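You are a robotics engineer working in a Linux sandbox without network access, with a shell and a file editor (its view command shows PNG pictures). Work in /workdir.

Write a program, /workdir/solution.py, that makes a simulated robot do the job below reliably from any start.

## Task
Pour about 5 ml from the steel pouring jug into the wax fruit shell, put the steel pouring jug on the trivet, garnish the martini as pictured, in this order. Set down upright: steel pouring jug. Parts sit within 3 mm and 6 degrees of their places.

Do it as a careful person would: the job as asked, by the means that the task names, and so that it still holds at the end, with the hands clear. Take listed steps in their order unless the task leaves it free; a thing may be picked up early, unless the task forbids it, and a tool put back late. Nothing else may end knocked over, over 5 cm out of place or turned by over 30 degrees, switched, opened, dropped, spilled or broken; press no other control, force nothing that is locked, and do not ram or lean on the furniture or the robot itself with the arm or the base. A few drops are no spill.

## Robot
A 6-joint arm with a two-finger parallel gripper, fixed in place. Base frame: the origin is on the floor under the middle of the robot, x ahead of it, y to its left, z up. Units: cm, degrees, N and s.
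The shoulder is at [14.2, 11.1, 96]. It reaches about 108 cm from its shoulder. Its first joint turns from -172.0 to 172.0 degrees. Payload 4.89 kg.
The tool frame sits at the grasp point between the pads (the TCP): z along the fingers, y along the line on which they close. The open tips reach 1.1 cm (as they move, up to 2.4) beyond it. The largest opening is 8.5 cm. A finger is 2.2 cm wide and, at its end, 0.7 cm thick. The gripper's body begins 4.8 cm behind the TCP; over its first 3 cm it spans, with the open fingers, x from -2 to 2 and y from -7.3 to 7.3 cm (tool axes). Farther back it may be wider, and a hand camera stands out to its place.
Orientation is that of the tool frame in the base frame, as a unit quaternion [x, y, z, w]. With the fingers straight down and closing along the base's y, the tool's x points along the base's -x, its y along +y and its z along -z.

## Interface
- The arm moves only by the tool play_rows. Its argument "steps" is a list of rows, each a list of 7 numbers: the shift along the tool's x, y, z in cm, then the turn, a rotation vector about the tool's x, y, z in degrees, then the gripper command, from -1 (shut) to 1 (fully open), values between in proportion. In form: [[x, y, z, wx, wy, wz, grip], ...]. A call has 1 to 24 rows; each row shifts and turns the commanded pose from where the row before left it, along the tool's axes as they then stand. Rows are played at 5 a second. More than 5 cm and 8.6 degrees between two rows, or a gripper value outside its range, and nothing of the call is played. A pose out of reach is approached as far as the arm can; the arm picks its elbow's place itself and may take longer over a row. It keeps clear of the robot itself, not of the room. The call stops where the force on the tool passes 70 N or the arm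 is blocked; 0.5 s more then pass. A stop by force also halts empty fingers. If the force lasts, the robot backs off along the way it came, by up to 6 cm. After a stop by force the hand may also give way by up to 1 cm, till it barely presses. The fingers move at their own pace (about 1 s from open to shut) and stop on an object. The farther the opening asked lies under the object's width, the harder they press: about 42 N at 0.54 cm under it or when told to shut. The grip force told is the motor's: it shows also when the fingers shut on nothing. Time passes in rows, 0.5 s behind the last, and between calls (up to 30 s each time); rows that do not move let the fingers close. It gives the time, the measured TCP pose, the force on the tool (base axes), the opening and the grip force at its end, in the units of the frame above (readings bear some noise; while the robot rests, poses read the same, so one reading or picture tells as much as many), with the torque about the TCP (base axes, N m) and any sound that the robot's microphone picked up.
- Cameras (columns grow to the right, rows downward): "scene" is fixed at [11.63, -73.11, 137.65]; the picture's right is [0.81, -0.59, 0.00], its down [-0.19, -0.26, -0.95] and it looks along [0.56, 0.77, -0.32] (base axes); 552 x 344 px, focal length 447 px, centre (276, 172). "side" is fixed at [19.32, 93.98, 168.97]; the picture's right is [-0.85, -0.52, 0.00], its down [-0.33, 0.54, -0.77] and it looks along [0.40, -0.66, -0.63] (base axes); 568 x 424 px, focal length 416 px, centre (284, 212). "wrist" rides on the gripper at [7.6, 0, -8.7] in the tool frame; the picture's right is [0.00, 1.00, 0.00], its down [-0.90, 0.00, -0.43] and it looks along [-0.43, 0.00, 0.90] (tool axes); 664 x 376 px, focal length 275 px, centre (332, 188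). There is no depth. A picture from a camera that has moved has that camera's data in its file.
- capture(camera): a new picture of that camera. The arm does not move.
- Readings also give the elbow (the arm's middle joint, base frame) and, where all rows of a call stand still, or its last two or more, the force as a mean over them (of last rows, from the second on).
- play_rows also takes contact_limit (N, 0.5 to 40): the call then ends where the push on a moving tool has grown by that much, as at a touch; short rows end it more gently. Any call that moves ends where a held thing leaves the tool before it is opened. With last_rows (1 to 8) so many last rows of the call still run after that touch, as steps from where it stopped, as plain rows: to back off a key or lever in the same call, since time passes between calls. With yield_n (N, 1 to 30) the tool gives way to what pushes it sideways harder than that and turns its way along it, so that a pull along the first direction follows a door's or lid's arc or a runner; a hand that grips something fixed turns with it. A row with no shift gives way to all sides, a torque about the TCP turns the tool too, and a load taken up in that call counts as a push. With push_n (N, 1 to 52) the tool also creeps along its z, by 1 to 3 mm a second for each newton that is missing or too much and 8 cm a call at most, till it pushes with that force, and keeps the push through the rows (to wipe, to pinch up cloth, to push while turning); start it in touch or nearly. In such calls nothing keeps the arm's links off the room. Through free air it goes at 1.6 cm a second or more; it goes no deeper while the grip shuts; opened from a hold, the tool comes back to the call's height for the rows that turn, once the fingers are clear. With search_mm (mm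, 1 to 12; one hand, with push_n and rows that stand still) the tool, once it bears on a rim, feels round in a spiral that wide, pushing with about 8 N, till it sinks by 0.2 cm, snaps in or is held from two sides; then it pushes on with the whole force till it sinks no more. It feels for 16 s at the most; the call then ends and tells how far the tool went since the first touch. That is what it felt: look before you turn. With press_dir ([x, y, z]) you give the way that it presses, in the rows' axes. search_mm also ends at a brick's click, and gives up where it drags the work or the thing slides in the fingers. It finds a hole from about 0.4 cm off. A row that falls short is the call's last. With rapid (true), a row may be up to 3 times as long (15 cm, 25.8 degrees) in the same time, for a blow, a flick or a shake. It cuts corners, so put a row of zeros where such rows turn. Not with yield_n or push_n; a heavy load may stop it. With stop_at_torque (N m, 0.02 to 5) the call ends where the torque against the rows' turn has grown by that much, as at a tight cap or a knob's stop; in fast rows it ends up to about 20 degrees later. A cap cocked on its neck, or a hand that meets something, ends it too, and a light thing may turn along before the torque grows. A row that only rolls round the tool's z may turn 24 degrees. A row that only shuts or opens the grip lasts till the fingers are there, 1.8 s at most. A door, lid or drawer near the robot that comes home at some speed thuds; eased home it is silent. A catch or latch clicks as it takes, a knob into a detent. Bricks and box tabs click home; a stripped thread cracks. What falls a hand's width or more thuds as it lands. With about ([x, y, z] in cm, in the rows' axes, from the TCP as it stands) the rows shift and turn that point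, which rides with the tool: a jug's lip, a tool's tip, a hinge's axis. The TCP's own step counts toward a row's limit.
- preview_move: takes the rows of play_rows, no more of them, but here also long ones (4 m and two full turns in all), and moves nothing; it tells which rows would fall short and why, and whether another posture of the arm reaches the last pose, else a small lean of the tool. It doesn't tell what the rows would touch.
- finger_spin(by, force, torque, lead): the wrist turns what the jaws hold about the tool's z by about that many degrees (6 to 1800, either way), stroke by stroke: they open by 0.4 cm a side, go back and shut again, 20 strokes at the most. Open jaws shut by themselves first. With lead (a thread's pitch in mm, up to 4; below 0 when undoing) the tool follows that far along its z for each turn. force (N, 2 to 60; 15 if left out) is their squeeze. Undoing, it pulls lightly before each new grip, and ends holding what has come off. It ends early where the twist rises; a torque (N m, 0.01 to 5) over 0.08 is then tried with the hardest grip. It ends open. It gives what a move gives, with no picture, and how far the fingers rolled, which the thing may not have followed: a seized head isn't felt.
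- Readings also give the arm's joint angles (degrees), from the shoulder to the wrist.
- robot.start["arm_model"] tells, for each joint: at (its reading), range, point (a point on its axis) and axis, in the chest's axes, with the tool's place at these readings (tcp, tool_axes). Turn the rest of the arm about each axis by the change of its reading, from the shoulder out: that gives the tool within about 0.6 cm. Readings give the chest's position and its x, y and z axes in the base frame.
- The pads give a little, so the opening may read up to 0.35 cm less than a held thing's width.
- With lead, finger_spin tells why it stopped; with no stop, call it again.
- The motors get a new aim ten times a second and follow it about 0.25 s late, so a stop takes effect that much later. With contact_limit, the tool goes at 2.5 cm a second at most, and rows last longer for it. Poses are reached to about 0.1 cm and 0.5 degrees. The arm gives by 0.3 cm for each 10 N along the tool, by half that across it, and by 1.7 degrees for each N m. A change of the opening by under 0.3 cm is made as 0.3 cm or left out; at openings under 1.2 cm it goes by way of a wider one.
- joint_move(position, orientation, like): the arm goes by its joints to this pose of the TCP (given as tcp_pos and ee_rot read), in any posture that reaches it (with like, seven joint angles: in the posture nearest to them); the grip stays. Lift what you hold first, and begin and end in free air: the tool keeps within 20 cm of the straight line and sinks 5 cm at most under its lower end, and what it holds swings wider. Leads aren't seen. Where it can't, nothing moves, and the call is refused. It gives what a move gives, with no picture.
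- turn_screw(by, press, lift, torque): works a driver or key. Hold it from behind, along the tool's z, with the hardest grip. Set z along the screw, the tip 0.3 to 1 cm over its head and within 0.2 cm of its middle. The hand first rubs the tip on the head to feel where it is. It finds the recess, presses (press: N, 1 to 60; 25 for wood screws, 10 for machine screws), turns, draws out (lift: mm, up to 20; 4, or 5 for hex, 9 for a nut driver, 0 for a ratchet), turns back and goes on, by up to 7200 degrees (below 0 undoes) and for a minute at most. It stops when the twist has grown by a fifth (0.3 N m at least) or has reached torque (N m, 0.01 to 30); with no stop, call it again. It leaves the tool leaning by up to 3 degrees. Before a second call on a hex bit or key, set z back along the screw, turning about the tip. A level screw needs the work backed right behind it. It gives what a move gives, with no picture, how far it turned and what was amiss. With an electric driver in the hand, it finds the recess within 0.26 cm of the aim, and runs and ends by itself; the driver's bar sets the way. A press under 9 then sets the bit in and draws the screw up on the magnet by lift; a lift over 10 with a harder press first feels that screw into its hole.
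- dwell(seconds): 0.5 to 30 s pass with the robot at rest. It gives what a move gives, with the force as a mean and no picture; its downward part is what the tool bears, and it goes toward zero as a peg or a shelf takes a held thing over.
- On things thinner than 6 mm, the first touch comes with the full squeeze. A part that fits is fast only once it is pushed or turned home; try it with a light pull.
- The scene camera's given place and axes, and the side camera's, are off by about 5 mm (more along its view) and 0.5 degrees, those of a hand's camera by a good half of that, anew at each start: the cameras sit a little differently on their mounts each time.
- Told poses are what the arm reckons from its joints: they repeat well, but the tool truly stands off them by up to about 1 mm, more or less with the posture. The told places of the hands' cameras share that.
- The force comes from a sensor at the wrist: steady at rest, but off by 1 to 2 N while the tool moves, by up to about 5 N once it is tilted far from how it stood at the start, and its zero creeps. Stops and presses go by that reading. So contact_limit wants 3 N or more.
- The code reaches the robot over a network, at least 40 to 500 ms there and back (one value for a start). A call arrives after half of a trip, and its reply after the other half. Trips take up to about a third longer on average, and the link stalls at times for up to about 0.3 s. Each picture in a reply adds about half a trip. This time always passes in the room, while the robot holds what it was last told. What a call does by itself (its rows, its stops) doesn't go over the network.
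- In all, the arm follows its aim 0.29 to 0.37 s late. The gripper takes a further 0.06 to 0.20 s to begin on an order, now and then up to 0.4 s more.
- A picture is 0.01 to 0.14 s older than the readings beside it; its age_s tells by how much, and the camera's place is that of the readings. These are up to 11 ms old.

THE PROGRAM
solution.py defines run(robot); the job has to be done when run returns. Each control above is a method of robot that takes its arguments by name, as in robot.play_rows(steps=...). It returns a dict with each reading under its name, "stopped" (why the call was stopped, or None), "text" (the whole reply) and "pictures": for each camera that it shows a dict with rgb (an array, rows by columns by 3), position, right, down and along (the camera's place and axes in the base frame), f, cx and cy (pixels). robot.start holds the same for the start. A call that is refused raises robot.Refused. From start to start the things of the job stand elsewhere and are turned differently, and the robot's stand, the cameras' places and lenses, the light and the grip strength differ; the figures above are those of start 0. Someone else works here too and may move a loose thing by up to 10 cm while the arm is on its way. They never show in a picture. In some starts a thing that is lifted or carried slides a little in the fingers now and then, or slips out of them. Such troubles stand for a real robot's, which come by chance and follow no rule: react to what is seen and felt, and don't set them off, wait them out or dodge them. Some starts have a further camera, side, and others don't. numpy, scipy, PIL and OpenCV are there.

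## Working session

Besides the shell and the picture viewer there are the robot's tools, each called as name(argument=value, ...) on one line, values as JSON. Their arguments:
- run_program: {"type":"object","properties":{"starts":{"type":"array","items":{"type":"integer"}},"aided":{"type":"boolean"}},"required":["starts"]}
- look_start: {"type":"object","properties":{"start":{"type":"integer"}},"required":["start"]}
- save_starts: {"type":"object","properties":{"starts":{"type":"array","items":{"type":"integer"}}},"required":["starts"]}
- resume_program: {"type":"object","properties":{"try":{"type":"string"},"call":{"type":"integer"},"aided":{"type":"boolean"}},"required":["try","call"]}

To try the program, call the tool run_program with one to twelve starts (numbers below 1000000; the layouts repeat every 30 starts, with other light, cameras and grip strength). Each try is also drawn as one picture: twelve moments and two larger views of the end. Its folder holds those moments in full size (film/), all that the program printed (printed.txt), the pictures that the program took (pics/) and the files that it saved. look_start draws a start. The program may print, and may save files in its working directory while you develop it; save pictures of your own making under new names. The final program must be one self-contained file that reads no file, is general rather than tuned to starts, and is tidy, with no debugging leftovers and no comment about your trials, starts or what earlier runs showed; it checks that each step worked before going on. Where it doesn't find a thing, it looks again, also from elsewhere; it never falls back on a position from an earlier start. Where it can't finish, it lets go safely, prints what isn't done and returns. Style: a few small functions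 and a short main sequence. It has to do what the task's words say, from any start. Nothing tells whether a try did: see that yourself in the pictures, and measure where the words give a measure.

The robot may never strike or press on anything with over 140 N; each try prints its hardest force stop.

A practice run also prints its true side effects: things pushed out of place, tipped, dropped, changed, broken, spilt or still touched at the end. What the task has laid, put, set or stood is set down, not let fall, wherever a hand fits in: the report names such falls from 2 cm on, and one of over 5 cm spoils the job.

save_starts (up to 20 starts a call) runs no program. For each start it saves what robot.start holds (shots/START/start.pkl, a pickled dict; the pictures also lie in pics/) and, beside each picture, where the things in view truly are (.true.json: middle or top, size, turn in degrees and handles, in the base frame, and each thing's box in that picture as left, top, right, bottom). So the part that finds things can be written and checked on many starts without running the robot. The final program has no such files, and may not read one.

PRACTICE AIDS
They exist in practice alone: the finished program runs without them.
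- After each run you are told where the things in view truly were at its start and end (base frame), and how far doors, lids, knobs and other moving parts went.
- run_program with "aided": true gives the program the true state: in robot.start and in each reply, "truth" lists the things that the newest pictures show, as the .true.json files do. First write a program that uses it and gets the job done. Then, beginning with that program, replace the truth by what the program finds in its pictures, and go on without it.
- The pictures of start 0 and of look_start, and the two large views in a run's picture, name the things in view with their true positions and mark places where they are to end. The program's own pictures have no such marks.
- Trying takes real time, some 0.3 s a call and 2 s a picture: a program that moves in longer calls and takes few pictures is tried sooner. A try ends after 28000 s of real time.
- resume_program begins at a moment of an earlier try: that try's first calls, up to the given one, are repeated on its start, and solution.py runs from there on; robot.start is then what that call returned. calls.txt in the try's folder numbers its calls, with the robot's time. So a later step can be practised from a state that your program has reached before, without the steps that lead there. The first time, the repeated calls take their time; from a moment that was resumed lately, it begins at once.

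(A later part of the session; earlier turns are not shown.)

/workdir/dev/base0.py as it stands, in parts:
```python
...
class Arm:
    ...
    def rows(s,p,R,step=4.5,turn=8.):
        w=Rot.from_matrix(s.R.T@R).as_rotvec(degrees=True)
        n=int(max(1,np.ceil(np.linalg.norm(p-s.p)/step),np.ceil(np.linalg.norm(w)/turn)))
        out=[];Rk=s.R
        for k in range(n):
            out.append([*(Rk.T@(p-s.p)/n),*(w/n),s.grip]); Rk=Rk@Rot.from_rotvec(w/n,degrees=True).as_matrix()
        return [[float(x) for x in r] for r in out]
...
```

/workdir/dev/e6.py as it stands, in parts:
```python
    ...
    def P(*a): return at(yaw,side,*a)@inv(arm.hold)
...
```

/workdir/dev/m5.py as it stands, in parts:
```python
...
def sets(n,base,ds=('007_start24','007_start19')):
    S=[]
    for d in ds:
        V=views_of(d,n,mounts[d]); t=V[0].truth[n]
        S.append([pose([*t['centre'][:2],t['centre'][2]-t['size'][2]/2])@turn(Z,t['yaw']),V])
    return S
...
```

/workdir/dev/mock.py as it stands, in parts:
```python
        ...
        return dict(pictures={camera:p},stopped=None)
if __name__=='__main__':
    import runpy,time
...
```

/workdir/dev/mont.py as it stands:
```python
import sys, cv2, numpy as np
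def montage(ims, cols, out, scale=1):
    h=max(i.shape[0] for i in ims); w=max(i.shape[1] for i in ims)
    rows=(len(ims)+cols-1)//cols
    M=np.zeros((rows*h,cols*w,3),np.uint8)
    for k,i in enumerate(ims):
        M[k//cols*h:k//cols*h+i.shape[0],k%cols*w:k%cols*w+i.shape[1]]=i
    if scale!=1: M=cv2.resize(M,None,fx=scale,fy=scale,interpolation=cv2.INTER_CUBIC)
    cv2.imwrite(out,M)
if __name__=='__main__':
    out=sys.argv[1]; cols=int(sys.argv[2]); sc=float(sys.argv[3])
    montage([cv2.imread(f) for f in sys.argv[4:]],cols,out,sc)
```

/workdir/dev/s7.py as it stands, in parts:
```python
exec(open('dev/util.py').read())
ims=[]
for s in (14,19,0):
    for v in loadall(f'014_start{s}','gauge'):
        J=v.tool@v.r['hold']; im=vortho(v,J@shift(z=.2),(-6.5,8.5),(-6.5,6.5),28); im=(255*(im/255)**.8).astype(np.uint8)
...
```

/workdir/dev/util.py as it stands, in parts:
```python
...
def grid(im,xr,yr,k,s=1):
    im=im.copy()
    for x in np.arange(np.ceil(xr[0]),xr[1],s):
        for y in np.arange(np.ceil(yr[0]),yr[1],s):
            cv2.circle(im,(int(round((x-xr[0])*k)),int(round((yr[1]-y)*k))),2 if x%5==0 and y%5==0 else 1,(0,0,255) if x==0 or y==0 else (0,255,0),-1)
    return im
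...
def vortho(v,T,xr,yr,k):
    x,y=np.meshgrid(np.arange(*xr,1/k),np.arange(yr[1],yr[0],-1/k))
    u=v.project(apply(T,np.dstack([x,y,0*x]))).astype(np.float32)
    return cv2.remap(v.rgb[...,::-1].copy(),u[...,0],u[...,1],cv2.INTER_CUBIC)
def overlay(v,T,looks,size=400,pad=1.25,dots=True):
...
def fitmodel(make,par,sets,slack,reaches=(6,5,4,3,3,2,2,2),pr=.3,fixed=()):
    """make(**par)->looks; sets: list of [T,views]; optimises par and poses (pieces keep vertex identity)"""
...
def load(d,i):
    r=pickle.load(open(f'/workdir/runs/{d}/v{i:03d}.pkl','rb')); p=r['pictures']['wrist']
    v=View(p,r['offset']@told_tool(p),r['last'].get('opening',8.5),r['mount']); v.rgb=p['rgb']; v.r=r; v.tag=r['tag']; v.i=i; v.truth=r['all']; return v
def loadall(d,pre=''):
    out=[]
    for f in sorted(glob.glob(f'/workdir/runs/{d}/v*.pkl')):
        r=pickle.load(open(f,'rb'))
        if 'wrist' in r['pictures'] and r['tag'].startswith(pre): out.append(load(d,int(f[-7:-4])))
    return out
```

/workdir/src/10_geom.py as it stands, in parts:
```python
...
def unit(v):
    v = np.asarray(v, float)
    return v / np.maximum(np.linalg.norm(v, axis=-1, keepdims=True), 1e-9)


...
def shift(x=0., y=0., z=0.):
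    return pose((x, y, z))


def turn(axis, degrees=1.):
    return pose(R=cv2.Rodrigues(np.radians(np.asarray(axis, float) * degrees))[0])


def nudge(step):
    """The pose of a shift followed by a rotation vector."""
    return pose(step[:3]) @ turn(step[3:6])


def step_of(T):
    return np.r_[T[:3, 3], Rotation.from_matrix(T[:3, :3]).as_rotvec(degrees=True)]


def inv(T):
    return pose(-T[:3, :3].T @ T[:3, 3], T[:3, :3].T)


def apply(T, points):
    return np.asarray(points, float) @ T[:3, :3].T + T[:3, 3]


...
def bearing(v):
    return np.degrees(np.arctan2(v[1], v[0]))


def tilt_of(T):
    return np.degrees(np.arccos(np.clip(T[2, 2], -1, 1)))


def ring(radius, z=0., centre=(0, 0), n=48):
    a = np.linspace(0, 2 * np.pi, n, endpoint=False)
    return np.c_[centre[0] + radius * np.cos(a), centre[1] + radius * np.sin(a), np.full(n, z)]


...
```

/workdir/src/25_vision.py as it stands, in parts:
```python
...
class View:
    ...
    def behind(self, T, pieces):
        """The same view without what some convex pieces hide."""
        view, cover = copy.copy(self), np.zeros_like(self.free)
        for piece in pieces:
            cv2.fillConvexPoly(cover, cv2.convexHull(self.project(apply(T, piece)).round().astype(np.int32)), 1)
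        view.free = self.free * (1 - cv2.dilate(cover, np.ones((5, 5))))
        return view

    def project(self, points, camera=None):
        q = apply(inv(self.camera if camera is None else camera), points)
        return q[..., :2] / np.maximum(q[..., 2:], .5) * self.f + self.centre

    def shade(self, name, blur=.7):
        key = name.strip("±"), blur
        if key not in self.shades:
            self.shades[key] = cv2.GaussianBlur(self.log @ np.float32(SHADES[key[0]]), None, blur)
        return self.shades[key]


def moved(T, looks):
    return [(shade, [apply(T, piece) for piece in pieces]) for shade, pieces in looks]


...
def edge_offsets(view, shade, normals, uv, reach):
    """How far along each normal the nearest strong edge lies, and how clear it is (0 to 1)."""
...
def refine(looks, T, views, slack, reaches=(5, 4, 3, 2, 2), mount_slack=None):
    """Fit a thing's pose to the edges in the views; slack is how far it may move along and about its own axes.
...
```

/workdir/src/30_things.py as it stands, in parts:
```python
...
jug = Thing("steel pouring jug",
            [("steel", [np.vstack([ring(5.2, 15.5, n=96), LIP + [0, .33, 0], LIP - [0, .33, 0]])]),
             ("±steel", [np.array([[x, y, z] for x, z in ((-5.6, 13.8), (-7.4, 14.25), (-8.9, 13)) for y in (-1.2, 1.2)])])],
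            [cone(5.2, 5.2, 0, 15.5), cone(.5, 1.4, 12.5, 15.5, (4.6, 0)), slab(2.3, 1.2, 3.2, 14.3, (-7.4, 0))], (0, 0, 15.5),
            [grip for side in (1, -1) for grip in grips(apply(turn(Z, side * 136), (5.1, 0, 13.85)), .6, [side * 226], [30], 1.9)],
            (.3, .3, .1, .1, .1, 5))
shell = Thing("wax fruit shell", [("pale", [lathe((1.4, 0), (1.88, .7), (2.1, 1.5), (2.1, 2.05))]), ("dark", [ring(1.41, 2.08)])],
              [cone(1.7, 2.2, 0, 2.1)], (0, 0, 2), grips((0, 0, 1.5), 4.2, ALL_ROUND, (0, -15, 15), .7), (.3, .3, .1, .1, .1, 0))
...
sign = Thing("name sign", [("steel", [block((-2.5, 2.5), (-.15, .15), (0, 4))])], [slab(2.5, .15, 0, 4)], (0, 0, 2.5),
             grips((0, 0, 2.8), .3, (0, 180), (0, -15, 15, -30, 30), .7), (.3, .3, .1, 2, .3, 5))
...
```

View /workdir/dev/m.png

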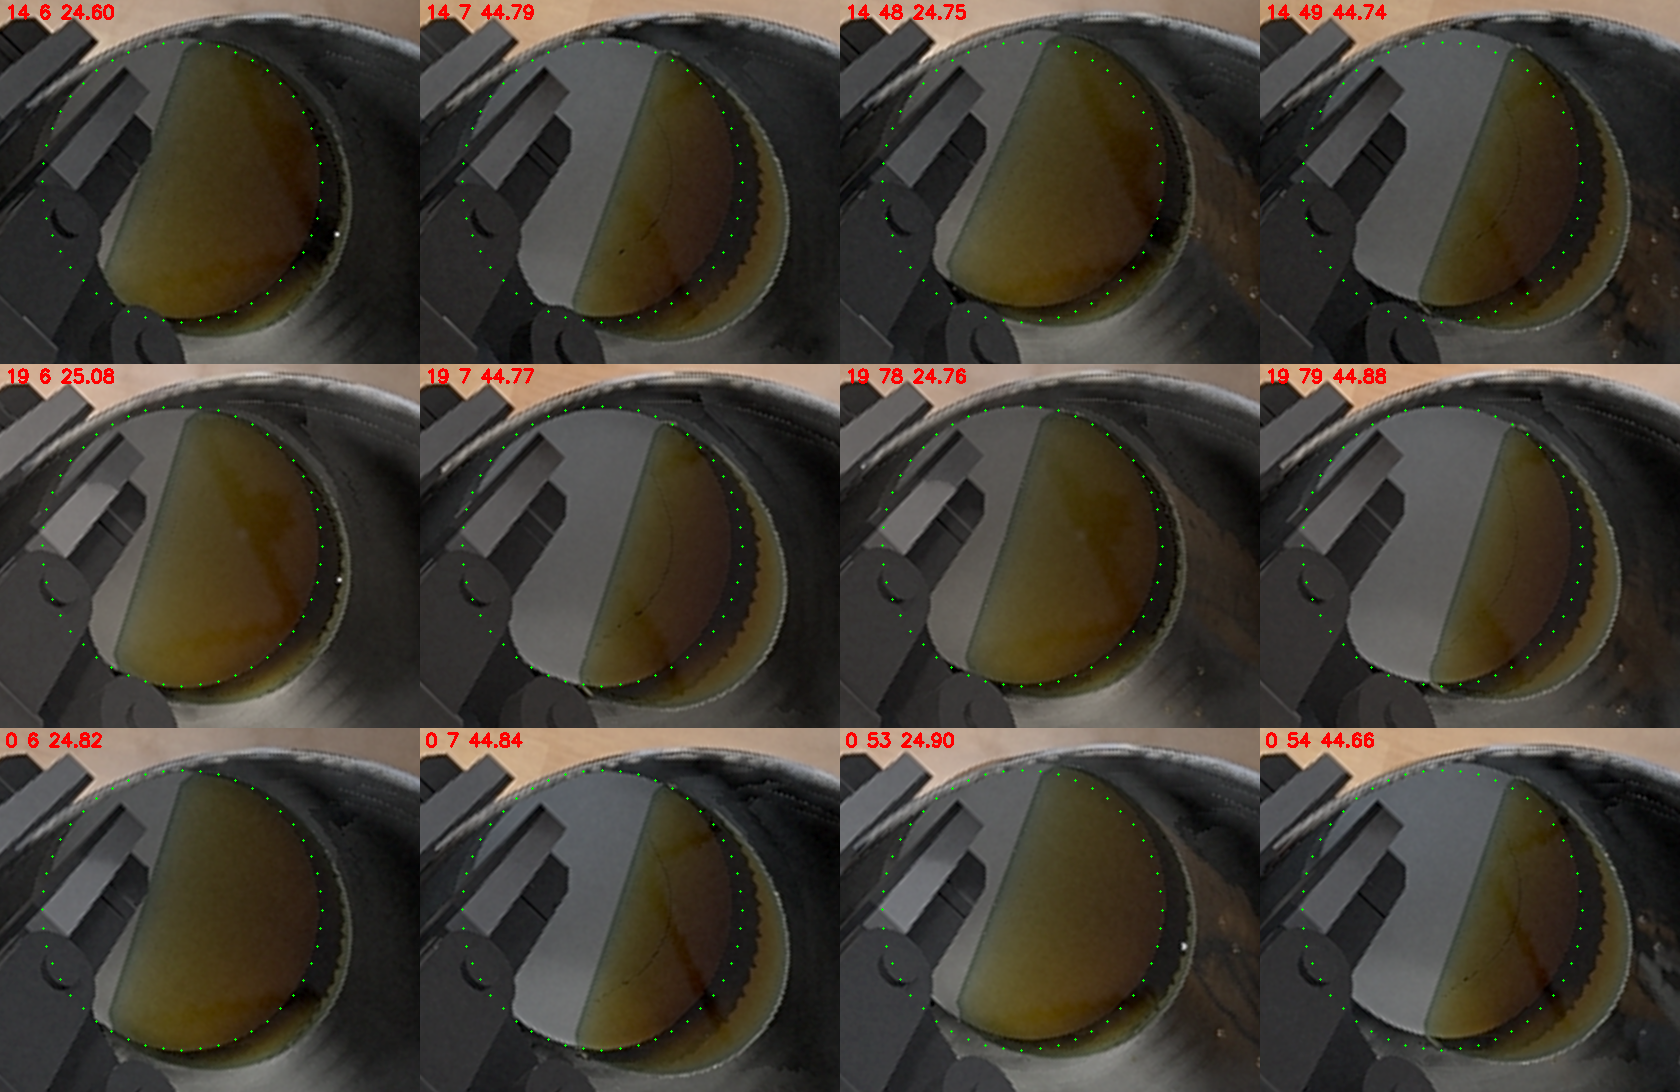

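```bash
cd /workdir && cat > dev/s8.py <<'E'
exec(open('dev/util.py').read())
R=5.05; B=.2
def gauge(v,show=None):
    J0=v.tool@v.r['hold']; P=v.tool@shift(z=.5); sh=v.shade('light',.8)
    def parts(x):
        J=P@nudge(x[:6])@inv(P)@J0; up=J[2,:3]; g=-unit(up[:2]); t=np.hypot(*up[:2])/up[2]; c=x[6]; s=np.array([-g[1],g[0]])
        w=np.sqrt(R*R-c*c); chord=np.c_[c*g+np.linspace(-w*.8,w*.8,60)[:,None]*s,np.full(60,B)]
        a=np.linspace(-.75,.75,60)*np.arccos(c/R); front=np.c_[R*(np.cos(a)[:,None]*g+np.sin(a)[:,None]*s),B+(R*np.cos(a)-c)*t]
        a=np.linspace(np.arccos(c/R)+.1,2*np.pi-np.arccos(c/R)-.1,120); disc=np.c_[x[7]*(np.cos(a)[:,None]*g+np.sin(a)[:,None]*s),np.full(120,B)]
        u=np.linspace(c,R,400); V=np.trapezoid(2*np.sqrt(np.maximum(R*R-u*u,0))*(u-c)*t,u)
        return J,[v.project(apply(J,p)) for p in (chord,front,disc)],V
    t=tilt_of(J0); x=np.r_[np.zeros(6),-1.6 if t<35 else 1.,4.95]
    J,s=refine(moved(inv(P)@J0,jug.looks[:1]),P,[v],[.03,.02,.03,1,1,1]); x[:6]=step_of(inv(P)@J); x0=x.copy()
    for reach in (8,6,4,3,2,2,2):
        J,U,V=parts(x); rows=[];off=[];cl=[]
        for k,u in enumerate(U):
            n=unit(np.gradient(u,axis=0)[:,::-1]*[1,-1]); c=v.project(apply(J,[0,0,B]))
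            ref=U[1].mean(0)-U[0].mean(0) if k<2 else u-c
            n*=np.sign(np.sum(n*ref,-1))[:,None]
            o,w=edge_offsets(v,'light' if k!=1 else 'yellow',n,u,reach)
            rows.append(np.array([np.sum(n*(parts(x+d)[1][k]-u),1)*100 for d in np.eye(8)*.01]).T); off.append(o); cl.append(w)
        A,b,w=map(np.concatenate,(rows,off,cl)); pr=1/np.array([.01,.01,.01,.15,.15,.15,3,.01])**2*.05; d=np.zeros(8)
        for s in (1,.6,.4): W=w/(1+((b-A@d)/(s*reach))**2)**2; d=np.linalg.solve(A.T*W@A+np.diag(pr),A.T@(W*b)-pr*(x-x0))
        x+=d
    J,U,V=parts(x)
    if show is not None:
        c=np.vstack(U).mean(0); k=2.6; im=cv2.warpAffine(v.rgb[...,::-1].copy(),np.array([[k,0,170-k*c[0]],[0,k,170-k*c[1]]]),(340,340),flags=cv2.INTER_CUBIC); im=(255*(im/255)**.7).astype(np.uint8)
        for p in np.vstack(U)[::4]: cv2.circle(im,tuple((16*(170+k*(p-c))).astype(int)),12,(0,255,0),-1,cv2.LINE_AA,4)
        show.append(im)
    return V,tilt_of(J)
if __name__=='__main__':
  ims=[]
  for d in sys.argv[1:]:
    r=np.array([gauge(v,ims) for v in loadall(d,'gauge')]); n=len(r)//2; print(d,r[:,0].round(1),r[:,1].round(1),'lost',(r[:n,0]-r[n:,0]).round(1))
  montage(ims[:16],4,'dev/m.png',1)
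E
python dev/s8.py 014_start28 014_start14 014_start0 014_start5 014_start19
```

```text
014_start28 [72.1 48.6 66.3 64.3] [25.4 44.1 24.7 44.4] lost [  5.8 -15.7]
014_start14 [69.9 68.8 63.4 61.5] [24.8 44.8 24.8 44.7] lost [6.5 7.3]
014_start0 [70.6 66.5 64.1 59.8] [24.8 44.9 24.7 44.7] lost [6.5 6.7]
014_start5 [70.8 51.6 63.8 61.4] [24.9 44.5 25.8 45.6] lost [ 7.  -9.9]
014_start19 [67.2 64.5 52.8 50.9] [25.4 44.7 25.4 45.2] lost [14.3 13.6]
```

View /workdir/dev/m.png

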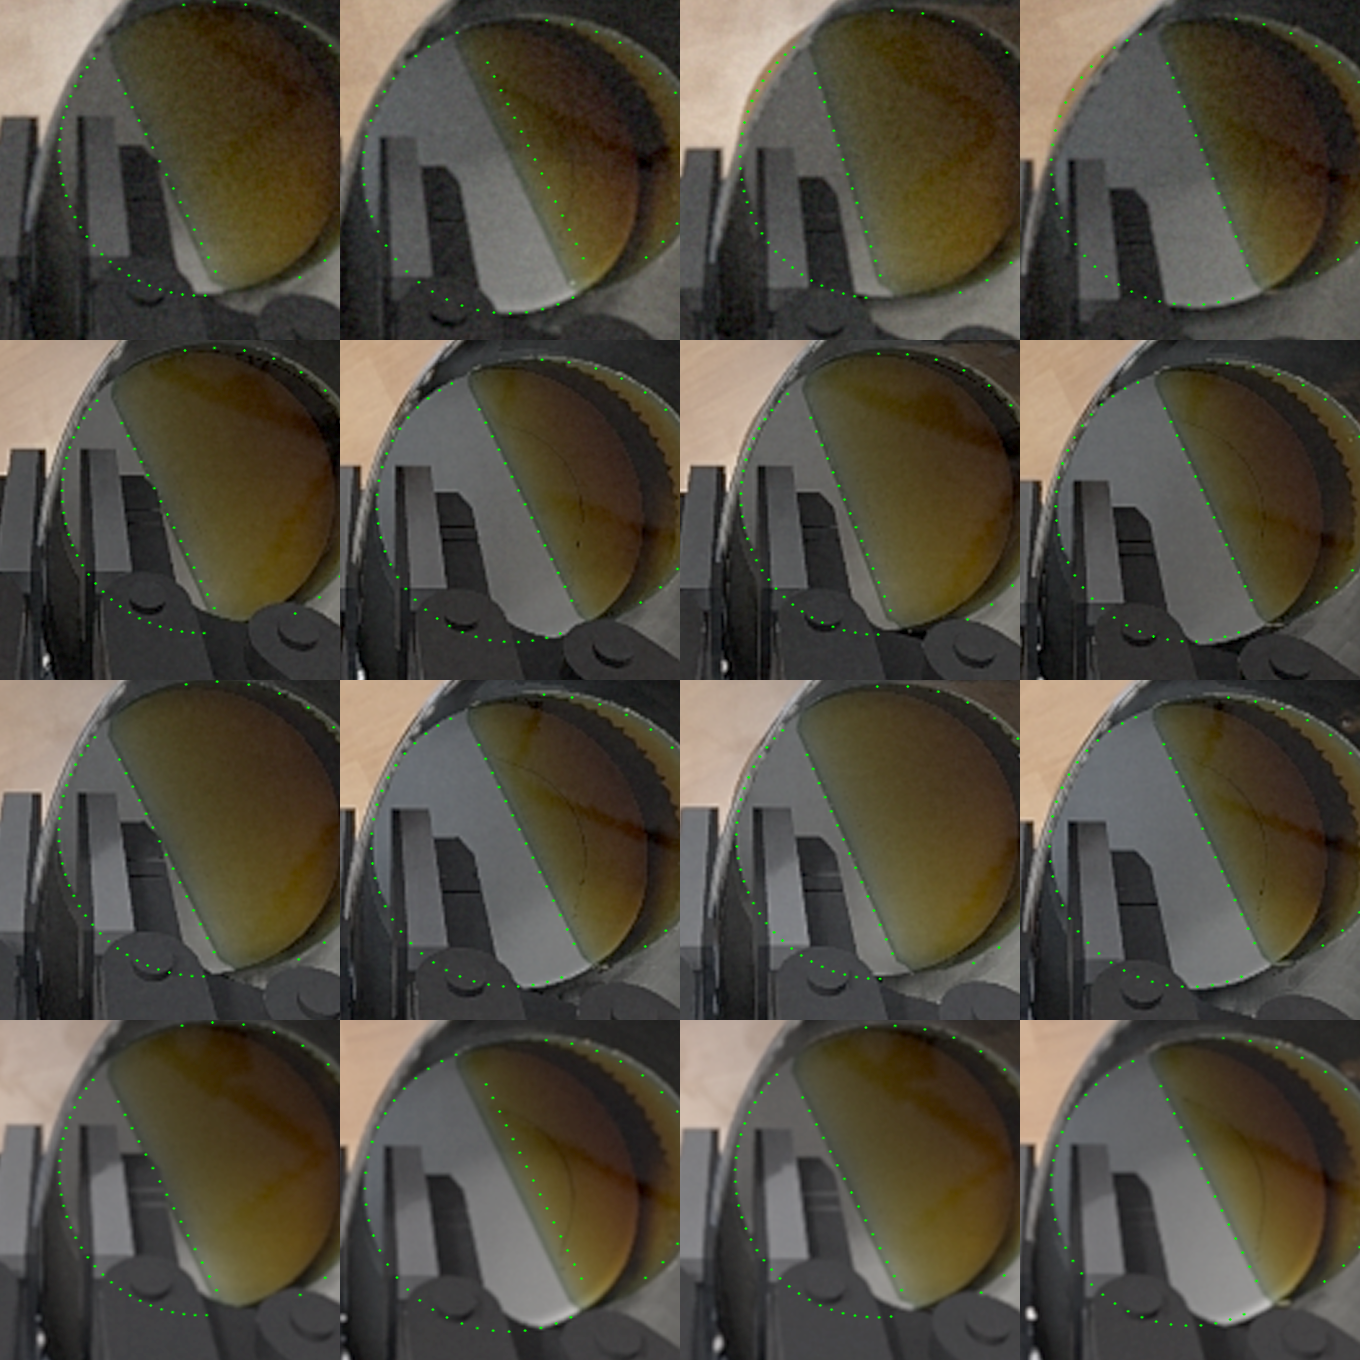

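```bash
cd /workdir && sed -i 's/-1.6 if t<35 else 1.,4.95/-1.6 if t<35 else .6,4.95/' dev/s8.py && python dev/s8.py 014_start28 014_start14 014_start0 014_start5 014_start19 && cat > dev/s9.py <<'E'
exec(open('dev/util.py').read())
ims=[]
for s,ids in ((19,[39,40,42,45,49,53]),(0,[38,39,41,45,49,51]),(14,[41,42,44,45,46,47]),(28,[44,45,47,48,49,50])):
    for i in ids:
        v=load(f'014_start{s}',i); S=v.r['poses'][shell.name]; v=v.behind(v.tool@v.r['hold'],jug.looks[0][1])
        e=apply(inv(S),v.camera[:3,3]); A=S@turn(Z,bearing(e))
        im=vortho(v,A@shift(z=2.05)@turn(Z,90),(-2.3,2.3),(-2.3,2.3),70); im=(255*(im/255)**.7).astype(np.uint8)
        e=apply(inv(A@turn(Z,90)),v.camera[:3,3])
        for z in (0,.5,1,1.5,2.05):
            p=e*(2.05-z)/(e[2]-z); cv2.circle(im,(int((p[0]+2.3)*70),int((2.3-p[1])*70)),2,(0,0,255),-1)
        for p in ring(1.41): cv2.circle(im,(int((p[0]+2.3)*70),int((2.3-p[1])*70)),1,(0,255,0),-1)
        cv2.putText(im,f'{s} {i}',(5,18),0,.6,(0,0,255),2); ims.append(im)
montage(ims,6,'dev/m.png',1)
E
python dev/s9.py
```

```text
014_start28 [72.1 69.7 66.3 64.3] [25.4 44.7 24.7 44.4] lost [5.8 5.4]
014_start14 [69.9 68.6 63.4 61.7] [24.8 44.9 24.8 44.7] lost [6.5 6.9]
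014_start0 [70.6 66.5 64.1 59.8] [24.8 44.9 24.7 44.6] lost [6.5 6.8]
014_start5 [70.8 69.6 63.8 61.6] [24.9 45.1 25.8 45.6] lost [7. 8.]
014_start19 [67.2 63.8 52.8 50.5] [25.4 44.8 25.4 45.3] lost [14.3 13.2]
```

View /workdir/dev/m.png

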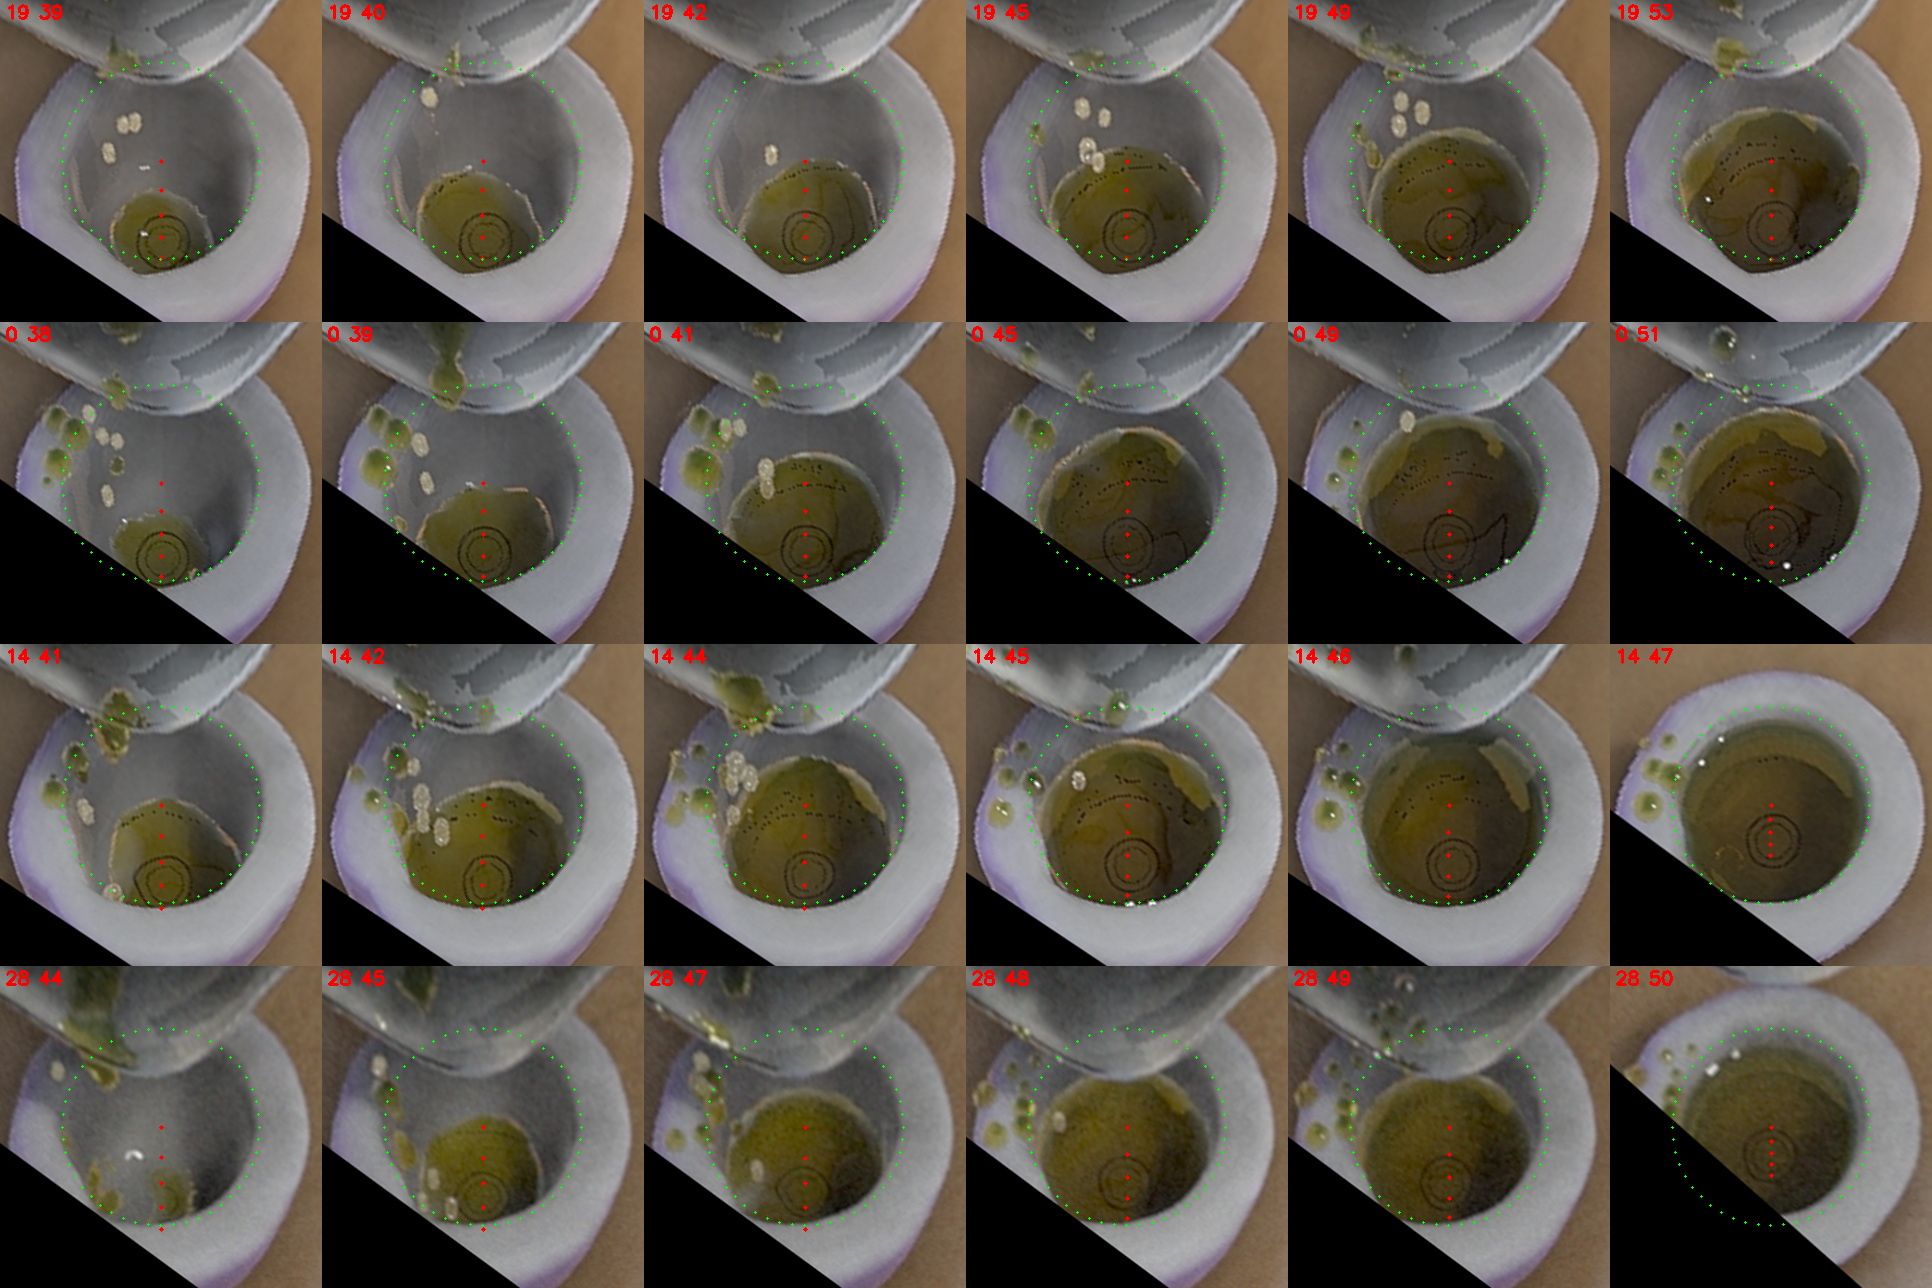

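```bash
cd /workdir && cat > dev/s10.py <<'E'
exec(open('dev/util.py').read())
ims=[]; sets=[]
for d,tag in [(f'014_start{s}','shell') for s in (28,14,0,5,19)]+[('011_start28','full'),('011_start14','full')]:
    V=loadall(d,tag); t=V[0].truth[shell.name]; T=shift(*t['centre'][:2],90)@turn(Z,t['yaw'])
    T,s=refine(shell.looks,T,V,shell.slack); sets.append([T,V]); print(d,(T[:3,3]-t['centre']).round(2),s)
N=16; A=np.arange(N)*2*np.pi/N
def loop(r,z): 
    a=np.linspace(0,2*np.pi,48,endpoint=False); return np.c_[np.interp(a,A,r,period=2*np.pi)*np.cos(a),np.interp(a,A,r,period=2*np.pi)*np.sin(a),np.full(48,z)]
def make(**p):
    o=np.array([p[f'o{i}'] for i in range(N)]); m=np.array([p[f'm{i}'] for i in range(N)])
    return [('pale',[np.vstack([loop(o*p['s0'],.2),loop(o*p['s1'],.8),loop(o,1.5),loop(o*p['s2'],p['zt'])])]),('dark',[loop(m,p['zm'])])]
par=dict(s0=.68,s1=.9,s2=.98,zt=2.0,zm=2.05,**{f'o{i}':2.1 for i in range(N)},**{f'm{i}':1.41 for i in range(N)})
par=fitmodel(make,par,sets,[.05,.05,.05,0,0,1],reaches=(5,4,3,3,2,2,2),pr=.12)
pickle.dump(par,open('dev/shell.pkl','wb'))
for T,V in sets[:4]:
    ims+=[overlay(v,T,make(**par),350,1.15) for v in V]+[grid(vortho(V[1],T@shift(z=2.05),(-2.5,2.5),(-2.5,2.5),70),(-2.5,2.5),(-2.5,2.5),70,.5)]
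montage(ims,4,'dev/m.png',1)
E
python dev/s10.py
```

```text
014_start28 [ 0.07  0.02 -0.94] 0.5991546134041115
014_start14 [ 0.11  0.06 -1.01] 0.5869853036546615
014_start0 [ 0.07 -0.01 -1.07] 0.5798775507103313
014_start5 [ 0.01  0.1  -1.08] 0.5312763973379401
014_start19 [ 0.    0.01 -1.07] 0.46817736625671386
011_start28 [ 0.05 -0.03 -1.05] 0.5102540947889027
011_start14 [ 0.07  0.01 -1.02] 0.5021265790717159
{'s0': 0.751, 's1': 0.91, 's2': 1.004, 'zt': 1.976, 'zm': 2.073, 'o0': 2.104, 'o1': 2.042, 'o2': 1.999, 'o3': 2.1, 'o4': 2.066, 'o5': 2.218, 'o6': 2.229, 'o7': 2.05, 'o8': 2.145, 'o9': 2.163, 'o10': 2.168, 'o11': 2.108, 'o12': 2.147, 'o13': 2.173, 'o14': 2.173, 'o15': 2.126, 'm0': 1.465, 'm1': 1.474, 'm2': 1.42, 'm3': 1.42, 'm4': 1.468, 'm5': 1.417, 'm6': 1.261, 'm7': 1.496, 'm8': 1.428, 'm9': 1.349, 'm10': 1.341, 'm11': 1.351, 'm12': 1.354, 'm13': 1.411, 'm14': 1.414, 'm15': 1.452} support 0.76
    [ 0.031  0.036  0.    -0.     0.    -0.029]
    [-0.012  0.001 -0.066 -0.     0.    -0.299]
    [ 0.012  0.013  0.038  0.     0.    -0.08 ]
    [ 0.01   0.035  0.002 -0.     0.     0.023]
    [ 0.005  0.018  0.013 -0.     0.     0.198]
    [-0.008  0.007  0.039 -0.    -0.    -0.153]
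    [-0.017 -0.003 -0.002  0.    -0.    -0.129]
```

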